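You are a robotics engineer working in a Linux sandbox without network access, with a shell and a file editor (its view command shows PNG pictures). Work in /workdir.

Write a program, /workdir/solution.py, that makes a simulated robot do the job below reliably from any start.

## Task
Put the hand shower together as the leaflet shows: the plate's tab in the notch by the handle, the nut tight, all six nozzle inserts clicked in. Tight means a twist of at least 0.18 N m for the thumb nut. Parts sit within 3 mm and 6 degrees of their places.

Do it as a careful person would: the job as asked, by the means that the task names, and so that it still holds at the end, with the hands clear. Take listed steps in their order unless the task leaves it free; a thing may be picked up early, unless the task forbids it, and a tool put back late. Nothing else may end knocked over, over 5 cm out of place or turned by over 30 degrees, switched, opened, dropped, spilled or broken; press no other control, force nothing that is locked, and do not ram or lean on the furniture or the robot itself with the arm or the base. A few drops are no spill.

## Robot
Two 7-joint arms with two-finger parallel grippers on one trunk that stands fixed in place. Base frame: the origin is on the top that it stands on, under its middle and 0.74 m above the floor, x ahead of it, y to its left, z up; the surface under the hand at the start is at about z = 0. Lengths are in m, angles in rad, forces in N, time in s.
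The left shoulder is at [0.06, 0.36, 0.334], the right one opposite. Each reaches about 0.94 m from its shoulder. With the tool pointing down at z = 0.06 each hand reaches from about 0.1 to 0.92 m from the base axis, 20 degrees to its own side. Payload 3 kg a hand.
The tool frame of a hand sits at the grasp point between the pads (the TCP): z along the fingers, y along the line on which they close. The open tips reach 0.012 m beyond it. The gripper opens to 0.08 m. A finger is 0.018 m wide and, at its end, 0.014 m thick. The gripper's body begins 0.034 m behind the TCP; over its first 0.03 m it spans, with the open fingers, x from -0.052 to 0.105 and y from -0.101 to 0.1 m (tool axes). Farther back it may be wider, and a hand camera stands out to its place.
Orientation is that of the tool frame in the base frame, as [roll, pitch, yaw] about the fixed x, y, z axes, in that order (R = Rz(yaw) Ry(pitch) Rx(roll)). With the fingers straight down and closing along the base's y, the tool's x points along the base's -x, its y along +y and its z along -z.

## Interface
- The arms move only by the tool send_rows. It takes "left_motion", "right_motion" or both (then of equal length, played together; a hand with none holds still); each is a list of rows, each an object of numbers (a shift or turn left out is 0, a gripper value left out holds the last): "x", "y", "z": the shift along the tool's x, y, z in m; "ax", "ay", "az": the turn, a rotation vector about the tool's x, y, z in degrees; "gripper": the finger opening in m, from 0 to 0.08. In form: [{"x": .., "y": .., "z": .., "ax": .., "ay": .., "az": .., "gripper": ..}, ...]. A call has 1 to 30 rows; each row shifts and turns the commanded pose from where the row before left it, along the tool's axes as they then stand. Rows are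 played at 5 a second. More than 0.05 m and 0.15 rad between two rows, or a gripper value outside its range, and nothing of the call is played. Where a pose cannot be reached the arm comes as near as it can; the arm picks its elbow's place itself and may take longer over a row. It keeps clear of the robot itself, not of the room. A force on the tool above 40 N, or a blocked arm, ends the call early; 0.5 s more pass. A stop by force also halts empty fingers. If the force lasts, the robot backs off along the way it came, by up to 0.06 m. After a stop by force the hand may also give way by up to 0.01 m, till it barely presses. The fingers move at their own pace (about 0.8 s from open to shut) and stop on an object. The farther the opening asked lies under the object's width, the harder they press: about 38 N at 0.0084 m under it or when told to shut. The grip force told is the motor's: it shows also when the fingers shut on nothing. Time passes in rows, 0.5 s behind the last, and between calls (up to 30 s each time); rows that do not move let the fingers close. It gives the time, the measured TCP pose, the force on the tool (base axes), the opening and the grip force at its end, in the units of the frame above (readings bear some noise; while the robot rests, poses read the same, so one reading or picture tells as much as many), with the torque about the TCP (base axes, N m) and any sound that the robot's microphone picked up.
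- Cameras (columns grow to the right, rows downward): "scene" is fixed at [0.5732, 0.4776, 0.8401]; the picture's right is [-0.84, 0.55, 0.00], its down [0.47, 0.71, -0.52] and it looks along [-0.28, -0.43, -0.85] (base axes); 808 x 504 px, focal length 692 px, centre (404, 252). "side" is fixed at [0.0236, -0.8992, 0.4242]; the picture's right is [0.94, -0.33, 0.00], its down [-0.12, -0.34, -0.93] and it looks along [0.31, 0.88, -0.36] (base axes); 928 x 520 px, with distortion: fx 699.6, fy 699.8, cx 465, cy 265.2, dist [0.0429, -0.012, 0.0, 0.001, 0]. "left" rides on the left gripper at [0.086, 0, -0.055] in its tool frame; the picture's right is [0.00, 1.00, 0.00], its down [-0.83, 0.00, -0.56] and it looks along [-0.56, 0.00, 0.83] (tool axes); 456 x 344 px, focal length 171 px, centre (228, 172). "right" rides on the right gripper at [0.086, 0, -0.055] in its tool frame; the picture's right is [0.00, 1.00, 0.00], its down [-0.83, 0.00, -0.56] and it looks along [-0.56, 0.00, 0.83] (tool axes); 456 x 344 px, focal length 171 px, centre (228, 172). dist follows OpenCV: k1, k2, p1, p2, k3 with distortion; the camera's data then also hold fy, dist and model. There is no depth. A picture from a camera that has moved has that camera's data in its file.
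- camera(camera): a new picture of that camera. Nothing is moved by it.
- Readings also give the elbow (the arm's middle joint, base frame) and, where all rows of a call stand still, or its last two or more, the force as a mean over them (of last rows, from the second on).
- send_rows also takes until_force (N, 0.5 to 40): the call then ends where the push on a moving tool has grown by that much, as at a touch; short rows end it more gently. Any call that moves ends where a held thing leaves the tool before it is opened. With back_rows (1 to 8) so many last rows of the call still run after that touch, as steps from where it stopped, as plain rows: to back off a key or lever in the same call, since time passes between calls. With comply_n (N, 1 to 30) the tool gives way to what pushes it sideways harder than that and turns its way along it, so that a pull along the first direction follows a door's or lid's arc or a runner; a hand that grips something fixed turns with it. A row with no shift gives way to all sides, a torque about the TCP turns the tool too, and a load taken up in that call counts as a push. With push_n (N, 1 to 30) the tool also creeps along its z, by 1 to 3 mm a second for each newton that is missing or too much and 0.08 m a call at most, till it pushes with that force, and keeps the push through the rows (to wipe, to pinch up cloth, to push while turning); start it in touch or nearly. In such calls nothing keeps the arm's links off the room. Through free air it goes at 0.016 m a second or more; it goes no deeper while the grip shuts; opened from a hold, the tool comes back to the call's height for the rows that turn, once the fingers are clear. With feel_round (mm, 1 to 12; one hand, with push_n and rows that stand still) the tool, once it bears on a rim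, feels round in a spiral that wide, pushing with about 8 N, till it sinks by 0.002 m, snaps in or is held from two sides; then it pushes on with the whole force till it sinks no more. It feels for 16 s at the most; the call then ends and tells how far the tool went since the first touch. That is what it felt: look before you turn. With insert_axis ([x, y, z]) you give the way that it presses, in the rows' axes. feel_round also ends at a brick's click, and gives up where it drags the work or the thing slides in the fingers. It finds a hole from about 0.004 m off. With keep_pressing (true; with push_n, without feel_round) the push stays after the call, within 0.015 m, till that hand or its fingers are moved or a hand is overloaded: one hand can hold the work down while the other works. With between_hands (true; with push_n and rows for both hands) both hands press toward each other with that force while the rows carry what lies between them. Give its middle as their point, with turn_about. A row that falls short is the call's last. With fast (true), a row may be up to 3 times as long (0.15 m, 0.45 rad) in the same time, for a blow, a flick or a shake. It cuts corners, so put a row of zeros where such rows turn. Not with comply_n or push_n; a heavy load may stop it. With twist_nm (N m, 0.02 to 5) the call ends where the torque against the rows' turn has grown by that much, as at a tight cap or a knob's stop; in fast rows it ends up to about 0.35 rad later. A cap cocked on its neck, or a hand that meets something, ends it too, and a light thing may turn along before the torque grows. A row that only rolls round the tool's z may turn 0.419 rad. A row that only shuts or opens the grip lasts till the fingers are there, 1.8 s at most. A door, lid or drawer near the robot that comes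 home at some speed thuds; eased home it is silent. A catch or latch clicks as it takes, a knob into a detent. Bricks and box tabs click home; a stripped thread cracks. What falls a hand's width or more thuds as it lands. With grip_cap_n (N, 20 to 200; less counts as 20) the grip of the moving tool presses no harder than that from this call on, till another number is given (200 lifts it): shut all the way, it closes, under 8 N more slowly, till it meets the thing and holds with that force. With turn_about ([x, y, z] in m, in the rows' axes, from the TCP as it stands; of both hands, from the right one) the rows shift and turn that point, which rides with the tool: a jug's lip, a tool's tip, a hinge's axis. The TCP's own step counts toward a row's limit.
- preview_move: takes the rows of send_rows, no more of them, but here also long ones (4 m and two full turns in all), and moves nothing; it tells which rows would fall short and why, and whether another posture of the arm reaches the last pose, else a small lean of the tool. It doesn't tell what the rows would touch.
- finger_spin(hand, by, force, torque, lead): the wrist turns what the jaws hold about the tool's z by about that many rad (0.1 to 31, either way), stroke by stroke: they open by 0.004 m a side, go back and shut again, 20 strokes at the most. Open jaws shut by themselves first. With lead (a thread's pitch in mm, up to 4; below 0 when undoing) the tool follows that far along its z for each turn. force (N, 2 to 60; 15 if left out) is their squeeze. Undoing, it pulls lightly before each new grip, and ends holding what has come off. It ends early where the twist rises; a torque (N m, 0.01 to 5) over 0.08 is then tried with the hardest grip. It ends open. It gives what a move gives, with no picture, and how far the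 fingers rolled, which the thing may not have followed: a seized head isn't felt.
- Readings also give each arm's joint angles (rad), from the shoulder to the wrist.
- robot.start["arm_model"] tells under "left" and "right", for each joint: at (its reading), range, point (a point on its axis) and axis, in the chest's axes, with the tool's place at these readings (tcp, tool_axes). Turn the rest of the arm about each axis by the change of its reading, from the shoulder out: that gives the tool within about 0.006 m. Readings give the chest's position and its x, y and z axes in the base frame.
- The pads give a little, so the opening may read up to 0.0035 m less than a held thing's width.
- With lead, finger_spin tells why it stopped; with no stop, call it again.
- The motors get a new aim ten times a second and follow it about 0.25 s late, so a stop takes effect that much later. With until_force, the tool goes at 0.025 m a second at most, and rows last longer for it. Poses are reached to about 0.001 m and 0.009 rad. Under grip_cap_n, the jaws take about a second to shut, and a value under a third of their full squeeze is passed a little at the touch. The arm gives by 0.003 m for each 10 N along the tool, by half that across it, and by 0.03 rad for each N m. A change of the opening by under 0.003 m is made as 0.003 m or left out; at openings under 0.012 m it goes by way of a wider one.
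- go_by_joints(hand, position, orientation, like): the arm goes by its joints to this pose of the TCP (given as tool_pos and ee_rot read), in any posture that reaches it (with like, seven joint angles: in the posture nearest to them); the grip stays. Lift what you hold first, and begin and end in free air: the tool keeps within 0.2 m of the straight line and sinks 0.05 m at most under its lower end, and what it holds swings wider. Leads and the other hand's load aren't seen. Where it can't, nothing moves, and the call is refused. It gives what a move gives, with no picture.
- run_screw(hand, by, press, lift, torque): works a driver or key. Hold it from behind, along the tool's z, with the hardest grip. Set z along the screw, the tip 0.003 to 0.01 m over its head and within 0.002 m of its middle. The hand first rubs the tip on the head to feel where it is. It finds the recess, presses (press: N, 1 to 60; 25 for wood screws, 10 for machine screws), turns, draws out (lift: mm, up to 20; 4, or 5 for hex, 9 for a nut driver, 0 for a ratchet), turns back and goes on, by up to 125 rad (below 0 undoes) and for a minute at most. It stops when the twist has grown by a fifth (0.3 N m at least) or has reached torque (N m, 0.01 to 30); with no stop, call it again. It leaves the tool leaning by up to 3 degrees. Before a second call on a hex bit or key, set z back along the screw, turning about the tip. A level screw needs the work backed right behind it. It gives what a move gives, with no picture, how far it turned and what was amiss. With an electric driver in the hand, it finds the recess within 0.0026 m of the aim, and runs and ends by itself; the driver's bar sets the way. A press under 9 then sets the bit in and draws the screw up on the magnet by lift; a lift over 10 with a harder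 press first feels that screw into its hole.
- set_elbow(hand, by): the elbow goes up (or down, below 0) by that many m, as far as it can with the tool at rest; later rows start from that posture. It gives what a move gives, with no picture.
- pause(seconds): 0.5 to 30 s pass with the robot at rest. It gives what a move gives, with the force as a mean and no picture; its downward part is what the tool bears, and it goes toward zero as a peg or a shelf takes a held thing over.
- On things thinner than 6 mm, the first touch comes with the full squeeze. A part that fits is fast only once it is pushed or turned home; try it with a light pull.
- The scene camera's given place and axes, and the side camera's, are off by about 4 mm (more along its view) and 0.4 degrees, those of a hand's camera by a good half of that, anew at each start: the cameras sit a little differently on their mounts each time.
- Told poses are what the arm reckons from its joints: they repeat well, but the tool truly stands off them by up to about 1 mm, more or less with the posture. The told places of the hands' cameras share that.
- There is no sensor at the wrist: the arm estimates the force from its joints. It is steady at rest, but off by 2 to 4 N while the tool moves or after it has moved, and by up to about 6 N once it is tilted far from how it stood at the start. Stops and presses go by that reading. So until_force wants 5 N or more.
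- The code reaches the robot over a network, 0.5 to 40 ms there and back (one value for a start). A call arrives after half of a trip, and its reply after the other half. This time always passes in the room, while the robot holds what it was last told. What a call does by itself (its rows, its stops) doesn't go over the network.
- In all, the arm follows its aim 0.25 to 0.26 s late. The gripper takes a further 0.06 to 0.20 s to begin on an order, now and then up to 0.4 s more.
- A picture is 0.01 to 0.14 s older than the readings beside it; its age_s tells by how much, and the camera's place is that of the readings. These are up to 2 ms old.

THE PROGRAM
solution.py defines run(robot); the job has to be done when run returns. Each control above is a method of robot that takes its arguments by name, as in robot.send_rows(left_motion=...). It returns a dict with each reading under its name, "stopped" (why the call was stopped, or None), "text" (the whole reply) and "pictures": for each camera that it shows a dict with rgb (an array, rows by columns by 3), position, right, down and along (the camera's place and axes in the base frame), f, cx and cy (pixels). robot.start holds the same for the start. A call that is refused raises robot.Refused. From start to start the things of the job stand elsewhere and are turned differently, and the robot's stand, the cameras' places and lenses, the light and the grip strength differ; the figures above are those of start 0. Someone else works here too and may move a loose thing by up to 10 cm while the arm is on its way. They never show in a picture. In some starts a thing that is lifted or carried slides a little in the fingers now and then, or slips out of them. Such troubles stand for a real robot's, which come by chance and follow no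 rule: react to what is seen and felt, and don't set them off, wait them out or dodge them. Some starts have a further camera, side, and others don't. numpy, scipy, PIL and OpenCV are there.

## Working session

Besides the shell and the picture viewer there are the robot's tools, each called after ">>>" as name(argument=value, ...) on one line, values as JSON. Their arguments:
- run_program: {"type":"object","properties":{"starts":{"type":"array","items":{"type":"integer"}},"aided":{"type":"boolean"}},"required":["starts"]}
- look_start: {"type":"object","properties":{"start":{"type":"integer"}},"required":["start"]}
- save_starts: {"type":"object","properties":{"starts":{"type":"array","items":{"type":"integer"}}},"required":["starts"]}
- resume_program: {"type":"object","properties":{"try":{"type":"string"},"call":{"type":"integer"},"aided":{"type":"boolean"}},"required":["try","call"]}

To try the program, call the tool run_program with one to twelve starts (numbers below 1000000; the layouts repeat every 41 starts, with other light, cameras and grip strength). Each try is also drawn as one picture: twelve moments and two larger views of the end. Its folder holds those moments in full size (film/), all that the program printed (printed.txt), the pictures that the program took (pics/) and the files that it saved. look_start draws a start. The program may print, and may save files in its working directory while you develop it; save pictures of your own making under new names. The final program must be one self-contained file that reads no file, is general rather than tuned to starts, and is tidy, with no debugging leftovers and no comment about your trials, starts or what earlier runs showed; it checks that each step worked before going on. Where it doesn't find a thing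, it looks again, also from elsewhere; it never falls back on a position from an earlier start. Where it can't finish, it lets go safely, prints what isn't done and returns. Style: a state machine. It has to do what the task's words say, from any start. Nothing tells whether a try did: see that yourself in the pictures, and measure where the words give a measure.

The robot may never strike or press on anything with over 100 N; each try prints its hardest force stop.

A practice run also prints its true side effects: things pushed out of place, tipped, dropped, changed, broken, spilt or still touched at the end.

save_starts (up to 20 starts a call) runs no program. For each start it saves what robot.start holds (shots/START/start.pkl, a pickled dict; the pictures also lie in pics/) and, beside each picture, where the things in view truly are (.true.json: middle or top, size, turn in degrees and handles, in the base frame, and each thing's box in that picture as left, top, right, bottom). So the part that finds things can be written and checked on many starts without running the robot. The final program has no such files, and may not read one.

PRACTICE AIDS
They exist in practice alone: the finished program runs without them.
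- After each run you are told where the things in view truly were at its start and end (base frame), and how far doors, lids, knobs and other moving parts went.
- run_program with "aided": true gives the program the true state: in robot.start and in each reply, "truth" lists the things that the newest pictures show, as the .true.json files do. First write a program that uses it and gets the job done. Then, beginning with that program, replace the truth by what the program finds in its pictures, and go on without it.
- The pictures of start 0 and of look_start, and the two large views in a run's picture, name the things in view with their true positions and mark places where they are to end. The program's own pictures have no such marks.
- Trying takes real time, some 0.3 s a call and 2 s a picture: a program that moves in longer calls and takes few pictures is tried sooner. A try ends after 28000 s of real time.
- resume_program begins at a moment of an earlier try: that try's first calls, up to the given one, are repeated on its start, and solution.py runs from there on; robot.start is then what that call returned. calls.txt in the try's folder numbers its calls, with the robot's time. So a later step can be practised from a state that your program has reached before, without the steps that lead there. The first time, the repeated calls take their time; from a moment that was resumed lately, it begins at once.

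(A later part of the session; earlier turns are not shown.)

```bash
cd /workdir; cat src/b_vision.py src/c_arm.py
```

```text
# --------------------------------------------------------------------------------------- parts

Place = namedtuple('Place', 'point yaw')    # the middle of a thing's foot, and where it points
# Points of a thing, or of its surroundings, that all have one look.
Mark = namedtuple('Mark', 'look points')
# A round outline with more of a colour inside than outside. Its radius and height are given for
# the side away from the camera, and for the side toward it if they differ there.
Edge = namedtuple('Edge', 'colour far near centre', defaults=[None, np.zeros(3)])
# Marks are the same all round, and the first lies on the thing itself; pointers tell its yaw.
Shape = namedtuple('Shape', 'marks edges pointers', defaults=[()])

LIGHT, PLAIN, BLUE = np.array([[0.7, 0.7, 0.7], [3.7, -7.4, 3.7], [-1.4, 0, 1.4]])


@dataclass(eq=False)
class Part:
    name: str
    radius: float
    height: float
    width: float    # between the fingers
    hold: float     # height of the grasp point over the part's foot
    entry: float    # height of the foot where the part first meets the head
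    seat: float     # height of the foot once the part is fitted
    shape: Shape
    fitted: list = None     # its marks once it is fitted, where the shape's first won't do


def circle(radius, z, centre=0.0, count=24):
    return centre + radius * ray(np.arange(count) * 2 * np.pi / count) + z * UP


def plate_shape(top, empty_holes, *pointers):
    """The face plate with its top at this height, and inserts in all but the empty holes."""
    holes = HOLE_CIRCLE * ray(HOLE_ANGLES)
    edges = [Edge(-LIGHT, (0.006, top), centre=hole) if number in empty_holes
             else Edge(-LIGHT, (0.01, top + 0.009), (0.01, top), hole) for number, hole in enumerate(holes)]
    return Shape([Mark('white', circle(0.052, top)), Mark('table', circle(0.064, top - 0.003))],
                 [Edge(LIGHT, (0.0558, top), (0.0558, top - 0.002)), *edges],
                 [Mark('spot', circle(0.002, top, holes[:, None], 4).reshape(-1, 3)),
                  Mark('white', HOLE_CIRCLE * ray(HOLE_ANGLES + np.pi / 6) + top * UP),
                  Mark('dark', circle(0.002, top, 0.058 * ray(0), 6)), *pointers])


HOLE_ANGLES = np.radians([30, 90, 150, 210, 270, 330])
HOLE_CIRCLE = 0.038
HANDLE_WIDTH = 0.026
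HANDLE = Mark('not table', np.linspace((0.07, 0, 0.024), (0.12, 0, 0.024), 12))
BODY_SHAPE = Shape([Mark('not table', circle(0.051, 0.035)), Mark('table', circle(0.062, 0.035)),
                    Mark('warm', np.linspace((0, 0, 0.035), (0, 0, 0.056), 4))],
                   [Edge(PLAIN, (0.0563, 0.034)), Edge(-LIGHT, (0.0043, 0.0125), centre=0.042 * ray(0))],
                   [HANDLE])
LEAFLET_MARKS = [Mark('not table', np.linspace((0.01, -0.2, 0.02), (0.01, 0.2, 0.02), 21)),
                 Mark('table', np.linspace((-0.012, -0.2, 0), (-0.012, 0.2, 0), 21))] + [
    Mark(look, np.linspace((0.005, side * y, 0.01), (0.03, side * y, 0.057), 4))
    for side in (-1, 1) for look, y in (('not table', 0.198), ('table', 0.222))]

DISC = Part('flow disc', 0.027, 0.009, 0.053, 0.0143, 0.057, 0.012, Shape(
    [Mark('blue', circle(0.0245, 0.009)), Mark('blue', circle(0.012, 0.009)), Mark('table', circle(0.034, 0.005))],
    [Edge(BLUE + 0.5 * LIGHT, (0.027, 0.008))]))
ROTOR = Part('rotor', 0.014, 0.012, 0.027, 0.0143, 0.057, 0.021, Shape(
    [Mark('orange', circle(0.0105, 0.012)), Mark('table', circle(0.022, 0.006))],
    [Edge(-BLUE, (0.0138, 0.012), (0.0138, 0.001))]))
PLATE = Part('face plate', 0.058, 0.019, 0.028, 0.0235, 0.057, 0.030, plate_shape(0.01, range(6)),
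             plate_shape(0.01, range(6)).pointers)
RING = Part('spray ring', 0.0203, 0.008, 0.040, 0.0143, 0.057, 0.040, Shape(
    [Mark('dark', circle(0.0175, 0.006)), Mark('table', circle(0.006, 0.004)), Mark('table', circle(0.028, 0.004))],
    [Edge(PLAIN, (0.0203, 0.008), (0.0203, 0)), Edge(-PLAIN, (0.0148, 0), (0.0148, 0.008))]))
NUT = Part('thumb nut', 0.017, 0.012, 0.033, 0.0143, 0.058, 0.049, Shape(
    [Mark('grey', circle(0.003, 0.012)), Mark('grey', circle(0.012, 0.012)), Mark('table', circle(0.024, 0.008))],
    [Edge(LIGHT + 0.5 * PLAIN, (0.0151, 0.0115), (0.0166, 0.009))]), [Mark('not warm', circle(0.002, 0.008))])
INSERT = Part('nozzle insert', 0.01, 0.017, 0.0185, 0.021, 0.042, 0.032, Shape(
    [Mark('grey', circle(0.003, 0.017)), Mark('grey', circle(0.007, 0.015)), Mark('warm', circle(0.017, 0.01))],
    [Edge(BLUE, (0.0098, 0.017), (0.0098, 0.009))]), [Mark('spot', circle(0.008, 0.016))])
INSERT_FOOT = 0.006     # as the inserts stand in their board
BOARD_TOP = 0.014
STRAY = Part('stray insert', 0.014, 0.02, 0.0185, 0.013, 0.042, 0.032, Shape(
    [Mark('grey', circle(0.003, 0.012)), Mark('thing', circle(0.007, 0.008)), Mark('ground', circle(0.023, 0.008))], []))
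# An insert's rims round the middle of its head; and the tilts at which it rests, with that middle's height.
INSERT_RIMS = np.concatenate([circle(0.0096, 0.004), circle(0.0096, -0.004), circle(0.0056, -0.012)])
RESTS = {0: 0.0125, np.pi / 3: 0.011, np.pi / 2: 0.01, np.pi: 0.0045}


def leaflet_box(foot):
    """The leaning leaflet and the space behind it; till it is found, all that it might take up."""
    point, yaw = foot or Place(np.array([0.41, -0.12, 0]), 0.0)
    axes = turn(2, yaw) @ turn(1, 0.484)
    return Box(point + axes @ (0.1, 0, 0.15), (0.1, 0.21 if foot else 0.42, 0.152), axes)


# -------------------------------------------------------------------------------------- vision

CAMERA = np.array([0.086, 0, -0.055])       # in the tool frame
FINGER_ROW, PLATE_ROW = 208, 120            # the fingers, or a held plate, hide the picture from here down
GOOD_MATCH = 0.55


def ramp(values, none, full):
    return np.clip((values - none) / (full - none), 0, 1)


def grid(centre, reach, step):
    """Level points up to reach from the centre."""
    steps = np.arange(-reach, reach + step / 2, step)
    offsets = np.stack(np.meshgrid(steps, steps, [0]), -1).reshape(-1, 3)
    return centre + offsets[np.linalg.norm(offsets, axis=1) < reach + step / 2]


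class View:
    """A hand camera's picture, with its colours taken relative to the table's."""

    def __init__(self, picture, mount, load=None):
        self.picture, self.mount = picture, mount
        self.last_row = PLATE_ROW if load is PLATE else FINGER_ROW
        rgb = picture['rgb'].astype(np.float32) + 6
        red, green, blue = np.log(cv2.GaussianBlur(rgb, (0, 0), 0.8)).transpose(2, 0, 1)
        tints = np.stack([(red + green + blue) / 3, green - (red + blue) / 2, blue - red], -1)
        greenest = np.percentile(tints[:FINGER_ROW, :, 1], 90)
        table = np.median(tints[np.abs(tints[..., 1] - greenest) < 0.05], axis=0)
        light, greener, bluer = (tints - table).transpose(2, 0, 1)
        neutral = table - (0, 0.135, 0.07)
        self.rgb = rgb / np.exp(neutral @ [[1, 1, 1], [-1 / 3, 2 / 3, -1 / 3], [-1 / 2, 0, 1 / 2]])
        untinted = ramp(np.abs(bluer), 0.45, 0.25)
        plain = ramp(greener, -0.04, -0.09)
        darker = cv2.morphologyEx(light, cv2.MORPH_BLACKHAT, np.ones((41, 41)))
        self.looks = {'table': (1 - plain) * untinted, 'spot': ramp(darker, 0.1, 0.25),
                      'blue': ramp(bluer, 0.2, 0.5), 'warm': ramp(bluer, -0.2, -0.4), 'orange': ramp(bluer, -0.5, -0.9),
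                      'white': plain * untinted * ramp(light, 0.05, 0.3),
                      'grey': plain * untinted * ramp(light, -0.4, -0.2),
                      'dark': ramp(greener, -0.02, -0.07) * ramp(light, 0.35, 0.1)}
        self.looks.update({f'not {name}': 1 - self.looks[name] for name in ('table', 'warm')})
        self.looks.update(thing=plain * untinted, ground=1 - plain * untinted)

    def project(self, points, mount=None):
        """Pixel columns and rows of points in the base frame."""
        picture, mount = self.picture, self.mount if mount is None else mount
        told_axes = np.array([picture['right'], picture['down'], picture['along']]).T
        seen = ((points - picture['position']) @ told_axes - mount[:3]) @ Rotation.from_rotvec(mount[3:]).as_matrix()
        centre = np.array([picture['cx'], picture['cy']]) - 0.5
        return centre + picture['f'] * seen[..., :2] / np.maximum(seen[..., 2:], 1e-3)

    def shows(self, pixels):
        return ((pixels > 0) & (pixels < (self.rgb.shape[1] - 1, self.last_row))).all(-1)

    def match(self, marks, points, yaws=0.0, unseen=0.4):
        """How well each mark is met (0 to 1) by a thing at these points and yaws."""
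        scores = []
        for look, spots in marks:
            pixels = self.project(points[..., None, :] + spots @ turn(2, -np.asarray(yaws)))
            shown = self.shows(pixels)
            columns, rows = np.moveaxis(np.where(shown[..., None], pixels + 0.5, 0).astype(int), -1, 0)
            scores.append(np.where(shown, self.looks[look][rows, columns], unseen).mean(-1))
        return np.array(scores)

    def find(self, shape, points, most=1, yaw=None):
        """(score, place) for the best matches among these points. A known yaw stands in for unseen pointers."""
        scores, found = self.match(shape.marks, points), []
        merit = scores.min(0) + scores.mean(0)
        swings, unseen = (np.arange(-180, 180), 0.4) if yaw is None else (np.arange(-25, 26), 0.9)
        for _ in range(most + 2):
            best = np.argmax(merit)
            if merit[best] < 2 * GOOD_MATCH:
                break
            merit[np.linalg.norm(points - points[best], axis=1) < 0.025] = 0
            place = self.refine([edge for edge in shape.edges if not edge.centre.any()], Place(points[best], yaw or 0.0))
            if place and shape.pointers:
                yaws = place.yaw + np.radians(swings)
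                pointing = gaussian_filter(self.match(shape.pointers, place.point, yaws, unseen).mean(0), 2)
                place = self.refine(shape.edges, Place(place.point, yaws[np.argmax(pointing - 1e-4 * np.abs(swings))]))
            if place:
                score = min([*self.match(shape.marks, *place), *self.match(shape.pointers, *place, unseen)])
                found.append((score, place))
        return sorted([match for match in found if match[0] > GOOD_MATCH], key=lambda match: -match[0])[:most]

    def outline(self, edges, place, window):
        """Trace edges to a fraction of a pixel, up to window pixels from where place puts them.

        Gives their points in the thing's frame, the pixels at which they show, and the normals there.
        """
        point, axes = place.point, turn(2, place.yaw)
        steps = np.arange(-window - 2, window + 2.01, 0.1)
        traces = []
        for colour, far, near, centre in edges:
            outward = circle(1, 0, count=int(np.clip(far[0] * 3000, 16, 96)))
            facing = outward @ ((self.picture['position'] - point) @ axes - centre) > far[0]
            radius, z = np.where(facing[:, None], near or far, far).T[:, :, None]
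            rim = centre + radius * outward + z * UP
            pixels = self.project(point + rim @ axes.T)
            along = self.project(point + (rim + 1e-4 * np.cross(UP, outward)) @ axes.T) - pixels
            normals = along[:, ::-1] * (-1, 1) / np.linalg.norm(along, axis=1, keepdims=True)
            lines = pixels[:, None] + steps[:, None] * normals[:, None]
            profiles = map_coordinates(self.rgb @ colour, lines.T[::-1], order=1, mode='nearest').T
            fall = -10 * gaussian_filter(profiles, (0.7, 7), order=(0, 1), mode=('wrap', 'nearest'))[:, 20:-20]
            best = fall.argmax(1)
            sharp = (fall.max(1) > 0.06) & (best > 0) & (best < fall.shape[1] - 1) & self.shows(pixels)
            traces.append((rim[sharp], (pixels + steps[20 + best, None] * normals)[sharp], normals[sharp]))
        return [np.concatenate(part) for part in zip(*traces)]

    def misses(self, outline, place, mount=None):
        """By how many pixels a thing at this place misses a traced outline."""
        rim, pixels, normals = outline
        return ((self.project(place.point + rim @ turn(2, -place.yaw), mount) - pixels) * normals).sum(1)

    def refine(self, edges, place):
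        """The place that fits these edges best, or None where too little of them shows."""
        scale = self.picture['f'] / np.linalg.norm(place.point - self.picture['position'])
        for window in (max(3, 0.008 * scale), 3, 2.5) if edges else ():
            outline, start = self.outline(edges, place, window), place
            if len(outline[0]) < 12:
                return None
            change = least_squares(lambda x: np.append(self.misses(outline, nudged(start, x)), 0.1 * x),
                                   np.zeros(3), loss='soft_l1', f_scale=0.15 * window).x
            place = nudged(start, change)
        return place


def nudged(place, change):
    """A place shifted by so many mm along x and y, and turned by so many degrees."""
    return Place(place.point + (change[0] / 1000, change[1] / 1000, 0), place.yaw + np.radians(change[2]))


def sight(view, shape, guess, reach):
    """The place of a thing that is up to reach from where it is thought to be, or None."""
    found = view.find(shape, grid(guess.point, reach, 0.002), yaw=guess.yaw)
    return found[0][1] if found else None


def scan(views, shape, foot=0.0, most=1, keep_off=()):
    """The places of such things anywhere in these views, the clearest first."""
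    found = []
    for view in views:
        points = grid(at_height(view.picture['position'], foot), 0.33, 0.003)
        for obstacle in keep_off:
            points = points[obstacle.distance(points) > 0.006]
        found += view.find(shape, points, most)
    places = []
    for _, place in sorted(found, key=lambda match: -match[0]):
        if all(apart(place.point, other.point) > 0.025 for other in places):
            places.append(place)
    return places[:most]


def how_it_lies(views, near):
    """The place and tilt of a stray insert, on the table or the board, that fit its outline in all views."""
    def fit(tilt, yaw, points):
        marks = [Mark('thing', INSERT_RIMS @ turn(1, -tilt) + RESTS[tilt] * UP), STRAY.shape.marks[-1]]
        scores = np.mean([(0.8, 0.2) @ view.match(marks, points, yaw) for view in views], axis=0)
        return scores.max(), tilt, yaw, points[scores > scores.max() - 0.003].mean(0)

    fits = [fit(tilt, yaw, grid(at_height(near, base), 0.027, 0.003)) for base in (0, BOARD_TOP) for tilt in RESTS
            for yaw in (np.radians(range(0, 360, 10)) if 0 < tilt < np.pi else [0.0])]
    score, tilt, yaw, point = max((fit(tilt, yaw, grid(point, 0.003, 0.0005)) for _, tilt, yaw, point in fits), key=lambda f: f[0])
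    print(round(score, 3))
    return (Place(point, yaw), tilt) if score > 0.75 else None


def find_leaflet(views):
    """The middle of the leaflet's foot, which faces the robot from the far side of the table."""
    x, y, yaws = np.mgrid[0.38:0.62:0.008, -0.45:0.25:0.012, -0.3:0.31:0.05].reshape(3, -1)
    points = np.stack([x, y, 0 * x], 1)
    scores = sum(view.match(LEAFLET_MARKS, points, yaws) - 0.4 for view in views)
    best = np.argmax(scores[:2].sum(0) + 0.3 * scores[2:].sum(0))
    return Place(points[best], yaws[best]) if scores[:2, best].min() > 0.4 else None


def fit_mount(views, shape, places):
    """How the camera sits off its told place, from views of one thing; and that thing's place."""
    usual, start = np.array([0.0023, 0.0023, 0.005, 0.0044, 0.0044, 0.0044]), places[0]
    guess = np.append(views[-1].mount / usual, np.zeros(3))

    def misses(x):
        return np.concatenate([0.5 * x[:6]] + [view.misses(outline, nudged(start, x[6:]), usual * x[:6])
                                               for view, outline in zip(views, outlines)])

    for window in (4, 2, 1.5):
        outlines = [view.outline(shape.edges, place, window) for view, place in zip(views, places)]
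        guess = least_squares(misses, guess, loss='soft_l1', f_scale=0.3).x
        places = [nudged(start, guess[6:])] * len(views)
        for view in views:
            view.mount = usual * guess[:6]
    if np.median(np.abs(misses(guess))) > 0.5:
        raise Setback('the views do not agree')
    return usual * guess[:6], places[0]


# ---------------------------------------------------------------------------------------- arms


def clear_of(pose):
    """The point in free air from which the tool comes down to this pose."""
    point = backed(pose, min(0.075, (0.09 - pose[0][2]) / -pose[1][2, 2]))[0]
    return at_height(point, max(point[2], 0.083))


class Arm:
    """One arm with its gripper and camera. Both arms share the newest readings."""

    def __init__(self, robot, hand, readings):
        self.robot, self.hand, self.readings = robot, hand, readings
        self.planner = Planner(hand, robot.start['arm_model'][hand])
        self.mount = np.zeros(6)    # how the camera sits off its told place
        self.load = None            # the part between the fingers
        self.entry_lean = 0.0       # how the hand leant before it came down to its work
        self.clicked = False        # whether the last sound was a catch snapping in

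    @property
    def pose(self):
        axes = Rotation.from_euler('xyz', self.readings[f'{self.hand}_ee_rot']).as_matrix()
        return np.array(self.readings[f'{self.hand}_tool_pos']), axes

    @property
    def q(self):
        return np.array(self.readings[f'{self.hand}_joint angles']) * JOINT_SIGNS[self.hand]

    @property
    def width(self):
        return self.readings[f'{self.hand}_width']

    @property
    def gripping(self):
        return self.readings[f'{self.hand}_finger_force'] > 5

    @property
    def is_down(self):
        return self.pose[0][2] < 0.08

    def call(self, control, **arguments):
        """Use a control of the robot, and notice if the load has left the fingers meanwhile."""
        try:
            reply = getattr(self.robot, control)(**arguments)
        except self.robot.Refused as refusal:
            raise OutOfReach(str(refusal)) from refusal
        self.readings.update(reply)
        for sound in re.findall('snap|pop', ' '.join(re.findall('heard:.*', reply['text']))):
            self.clicked = sound == 'snap'
        if self.load and self.width < self.load.width - 0.006:
            lost, self.load = self.load, None
            raise Setback(f'the {lost.name} left the fingers')
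        return reply

    def play(self, rows, **options):
        for first in range(0, len(rows), 30):
            reply = self.call('send_rows', **{f'{self.hand}_motion': rows[first:first + 30]}, **options)
            if reply['stopped']:
                break
        return reply

    def rows_to(self, poses, step=0.03):
        rows, here = [], self.pose
        for pose in poses:
            start, (distance, angle) = here, gap(here, pose)
            count = int(max(distance / step, angle / 0.12)) + 1
            for k in range(count):
                there = between(start, pose, (k + 1) / count)
                shift = (there[0] - here[0]) @ here[1]
                swing = Rotation.from_matrix(here[1].T @ there[1]).as_rotvec(degrees=True)
                rows.append(dict(zip(('x', 'y', 'z', 'ax', 'ay', 'az'), map(float, [*shift, *swing]))))
                here = there
        return rows

    def reaches(self, poses):
        """Whether the robot itself finds these straight moves in reach."""
        reply = self.robot.preview_move(**{f'{self.hand}_motion': self.rows_to(poses, 0.05)[:30]})
        return 'every row is in reach' in reply['text']

    def move(self, pose, within=0.002, by_way_of=()):
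        """Go straight through free air, and correct what is left of the way."""
        for way in ([*by_way_of, pose], [pose], [pose]):
            reply = self.play(self.rows_to(way))
            if reply['stopped']:
                raise Setback(reply['stopped'])
            distance, angle = gap(self.pose, pose)
            if distance < within and angle < 0.02:
                return
        if distance > 0.003 or angle > 0.04:
            raise OutOfReach(f'the {self.hand} arm fell short')

    def feel(self, pose, force=10):
        """Go straight and slowly till the tool is there or meets something; true if it met."""
        return bool(self.play(self.rows_to([pose], 0.004), until_force=force)['stopped'])

    def travel(self, pose, q):
        """Go to a pose in posture q along a path that is clear of the room."""
        way = self.planner.path(self.q, q)
        stops = [posture for a, b in zip(way, way[1:])
                 for posture in np.linspace(a, b, 2 + int(np.abs(b - a).max() / 1.2))[1:]]
        halvings = 0
        while stops:
            point, axes = pose if len(stops) == 1 else self.planner.tool_pose(stops[0])
            try:
                reply = self.call('go_by_joints', hand=self.hand, position=point.tolist(),
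                                  orientation=Rotation.from_matrix(axes).as_euler('xyz').tolist(),
                                  like=(stops[0] * JOINT_SIGNS[self.hand]).tolist())
            except OutOfReach:
                halvings += 1
                if halvings > 6:
                    raise
                stops.insert(0, (self.q + stops[0]) / 2)
                continue
            if reply['stopped']:
                raise Setback(reply['stopped'])
            stops.pop(0)
        self.entry_lean = heading_and_lean(pose[1])[1]

    def draw_back(self):
        """Bring the hand into free air. It keeps its load, but nothing else that it grips."""
        if self.gripping and not self.load:
            self.open(self.width + 0.01)
        if self.is_down:
            clear = clear_of(self.pose), pointing_down(heading_and_lean(self.pose[1])[0], self.entry_lean)
            self.move(clear, 0.005, by_way_of=[backed(self.pose, 0.4 * gap(self.pose, clear)[0])])

    def let_go(self):
        self.load = None
        self.draw_back()

    def open(self, opening):
        self.load = None
        if abs(self.width - opening) > 0.002:
            self.play([{'gripper': min(opening, 0.08)}])

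    def shut(self, width, force=40):
        """Grip a thing of this width; true if the fingers have stopped on it."""
        self.play([{'gripper': 0.0}], grip_cap_n=force)
        return abs(self.width - width) < 0.003

    def look(self):
        picture = self.robot.camera(camera=self.hand)['pictures'][self.hand]
        return View(picture, self.mount, self.load)
```

```bash
cd /workdir; cat src/z_dev.py src/t_tamper.py src/t_state.py dev/resume.py dev/logs.py; ls runs/028_start9
```

```text
# ---- development hooks
import pickle, time, inspect, traceback, builtins
np.set_printoptions(precision=4, suppress=True, linewidth=200)
COUNT = [0]
HOVER_LOOK = True


def log(*a):
    with open('x_dev.txt', 'a') as f:
        builtins.print(*a, file=f)


def print(*a):
    log('>>', *a)
    if 'fitted' not in str(a[0]):
        builtins.print(*a)


def install(robot):
    real_camera = robot.camera

    def look(self):
        reply = real_camera(camera=self.hand)
        picture = reply['pictures'][self.hand]
        stack = [f.function for f in inspect.stack()[1:6] if f.function not in ('look_at', 'see_head')]
        e = dict(n=COUNT[0], hand=self.hand, pic=picture, pose=self.pose, width=self.width, stack=stack, q=self.q,
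                 truth=reply.get('truth'), load=self.load and self.load.name, t=self.readings['t'], in_hand=JOB.in_hand and tuple(JOB.in_hand),
                 part=JOB.to_fit[0].name if JOB.to_fit else None, left=len(JOB.to_fit), mount=self.mount, head=JOB.head and tuple(JOB.head), empty=list(JOB.empty_holes))
        with open('x_log.pkl', 'ab') as f:
            pickle.dump(e, f)
        log(f'      look {COUNT[0]} {stack[:2]} t={self.readings["t"]}')
        COUNT[0] += 1
        if self.load and reply.get('truth') and JOB.in_hand:
            p, R = self.pose
            near = [t for t in reply['truth'] if t['name'] == self.load.name and t['centre'][2] > 0.045 and apart(t['centre'], p) < .02]
            for t in near:
                foot = np.array(t['centre']) - self.load.height / 2 * UP - (self.load is PLATE) * .0035 * ray(np.radians(t['yaw']))
                d = ((foot - p) @ R - JOB.in_hand.point) * 1e3
                dy = np.degrees(wrap(np.radians(t['yaw']) - heading_and_lean(R)[0] - JOB.in_hand.yaw)) * (self.load is PLATE)
                log('      SLID' if max(abs(d).max(), abs(dy), t['tilt']) > 1.8 else '      in hand', self.load.name, d.round(1), 'tilt', t['tilt'], 'dyaw', round(dy, 1), 'w', self.width)
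        return View(picture, self.mount, self.load)
    Arm.look = look
    real_call = Arm.call

    def call(self, control, **arguments):
        before = self.readings.get('text')
        try:
            return real_call(self, control, **arguments)
        except OutOfReach as e:
            log('      refused', control, str(e)[:50], self.hand, 'from', self.q.round(2), 'to', (np.array(arguments.get('like', 0)) * JOINT_SIGNS[self.hand]).round(2), self.pose[0], np.round(arguments.get('position', 0), 3), 'load', self.load and self.load.name)
            raise
        finally:
            text = self.readings.get('text') or ''
            if self.planner.obstacles:
                centres, radii = self.planner.balls(self.q[None])
                gaps = [(o.distance(centres) - radii).min() for o in self.planner.obstacles[:9]]
                if min(gaps) < 0.012 or self.planner.slack(self.q[None]).min() < -0.1:
                    log('      close', self.hand, control, int(np.argmin(gaps)), round(min(gaps), 3), self.q.round(2))
            if text is not before:
                notes = [l for l in text.split('\n') if l and not l.startswith(('left_', 'right_', 'chest', 't:', 'left joints', 'right joints'))]
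                special = {k: v for k, v in arguments.items() if k in ('until_force', 'push_n', 'feel_round')}
                if notes or special:
                    log('      note', self.hand, control, special, self.readings['t'], self.pose[0], self.readings[self.hand + '_force'], 'w', self.width, [n[:230] for n in notes])
    Arm.call = call
    real_line_up = Job.line_up

    def line_up(self):
        seat = real_line_up(self)
        log('      seat', seat[0])
        if HOVER_LOOK:
            self.arm.look()
        return seat
    Job.line_up = line_up
    for name in ('start survey_table calibrate_left pick lift_out fetch_stray set_down put_on_stud check slide_body calibrate_right fetch_nut '
                 'hold_handle screw_down put_in_hole press_home grip_again finish give_up').split():
        def wrap_state(f, name=name):
            def g(self):
                log(f'== {name} {self.to_fit[0].name if self.to_fit else ""} t={self.left.readings["t"]} cpu={time.process_time():.0f} turns={self.nut_turns:.2f}')
                return f(self)
            g.__name__ = name
            return g
        if hasattr(Job, name):
            setattr(Job, name, wrap_state(getattr(Job, name)))


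def run(robot):
    global JOB
    if not hasattr(Job, 'installed'):
        install(robot)
        Job.installed = True
    JOB = Job(robot)
    JOB.run()


def tamper(job):
    spots = [(0.36, -0.24, 0.05, 0.6), (0.3, -0.62, 0.06, 0.9), (0.42, -0.1, 0.10, 0.0), (0.25, -0.52, 0.045, 0.8), (0.385, -0.40, 0.06, 0.6), (0.42, 0.0, 0.06, 0.9)]
    real = job.put_in_hole
    def put_in_hole():
        arm = job.arm
        if len(spots) == len(job.to_fit):
            spot = spots.pop(0)
            job.prepare()
            h = job.enter(lambda h: [(np.array([spot[0], spot[1], 0.11]), pointing_down(h, spot[3]))], HEADINGS)
            arm.move((np.array(spot[:3]), pointing_down(h, spot[3])))
            arm.open(0.04)
            arm.draw_back()
        return real()
    job.put_in_hole = put_in_hole


def restore(job):
    job.left.mount, job.right.mount = np.array([-0.0005613121908053201, 0.0009405520245106388, 0.0016556569517236297, -0.003025756219357503, 0.0030663533976106596, 0.0014706333531638127]), np.array([9.089078447723239e-05, -0.0011095812693620358, 0.004010846571445981, -0.0025263017357262333, -8.474800753388978e-05, 0.0002965131809733888])
    job.leaflet = Place(np.array([0.4965146974174082, -0.16668415722119787, 0.0]), 0.01745329251994332)
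    job.head = Place(np.array([0.30099736466985016, 0.11033169408024815, 0.0]), -1.7112261946548417)
    job.to_fit = job.to_fit[-6:]
    job.empty_holes = [0, 1, 2, 3, 4, 5]
    job.arm = job.left
    for part in set(job.to_fit):
        job.places[part] = [Place(np.array(p), y) for p, y in {'flow disc': [], 'rotor': [], 'face plate': [], 'spray ring': [], 'thumb nut': [], 'nozzle insert': [([0.349, -0.375, 0.006], -1.5707963267948966), ([0.349, -0.43, 0.006], -1.5707963267948966), ([0.349, -0.485, 0.006], -1.5707963267948966), ([0.401, -0.375, 0.006], -1.5707963267948966), ([0.401, -0.43, 0.006], -1.5707963267948966), ([0.401, -0.485, 0.006], -1.5707963267948966)]}.get(part.name, [])]
    job.start = job.pick


def run(robot):
    global JOB
    if 'arm_model' not in robot.start:
        robot.start['arm_model'] = ARM_MODEL
    install(robot)
    JOB = Job(robot)
    restore(JOB)
    tamper(JOB)
    JOB.run()
# resume.py run 'pattern' [k]  -> src/t_state.py, prints the call number
import sys,re; sys.path.insert(0,'/workdir/dev')
from vis import *
run,pat=sys.argv[1:3];k=int(sys.argv[3]) if len(sys.argv)>3 else 0
line=[l for l in open(f'/workdir/runs/{run}/x_dev.txt') if l.startswith('== '+pat)][k]
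t=float(re.search(r't=([\d.]+)',line).group(1))
calls=[l.split() for l in open(f'/workdir/runs/{run}/calls.txt')]
n=max(int(c[0]) for c in calls if float(c[1])<=t+.01)
L=logs.load(run);E=[e for e in L if e['t']<=t];N=[e for e in L if e['t']>t][0]
M={h:([e['mount'] for e in L if e['hand']==h and e['t']<=N['t']] or [np.zeros(6)])[-1].tolist() for h in('left','right')}
leaf=[p for e in L for p in true_places(e['truth'],'leaflet')][0]
places={}
for name,P in PARTS.items():
    for e in L:
        if e['t']>t: break
        f=[p for p in true_places(e['truth'],name) if p.point[2]<.008]
        if name=='nozzle insert':
            if len(f)>len(places.get(name,[])) or len(f)==N['left']: places[name]=f
        elif true_places(e['truth'],name): places[name]=f
pl={n:[(p.point.tolist(),float(p.yaw)) for p in v] for n,v in places.items()}
open('/workdir/src/t_state.py','w').write(f'''

def restore(job):
    job.left.mount, job.right.mount = np.array({M['left']}), np.array({M['right']})
    job.leaflet = Place(np.array({leaf.point.tolist()}), {leaf.yaw})
    job.head = Place(np.array({N['head'][0].tolist()}), {N['head'][1]})
    job.to_fit = job.to_fit[-{N['left']}:]
    job.empty_holes = {N['empty']}
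    job.arm = job.{E[-1]['hand']}
    for part in set(job.to_fit):
        job.places[part] = [Place(np.array(p), y) for p, y in {pl}.get(part.name, [])]
    job.start = job.{pat.split()[0]}


def run(robot):
    global JOB
    if 'arm_model' not in robot.start:
        robot.start['arm_model'] = ARM_MODEL
    install(robot)
    JOB = Job(robot)
    restore(JOB)
    tamper(JOB)
    JOB.run()
''')
print(line.strip(),'call',n,{k:len(v) for k,v in pl.items()})
import pickle
def load(run):
    out=[]
    with open(f'/workdir/runs/{run}/x_log.pkl','rb') as f:
        while True:
            try: out.append(pickle.load(f))
            except EOFError: break
    return out
calls.txt
film
film.png
pics
printed.txt
solution.py
x_dev.txt
x_log.pkl
```

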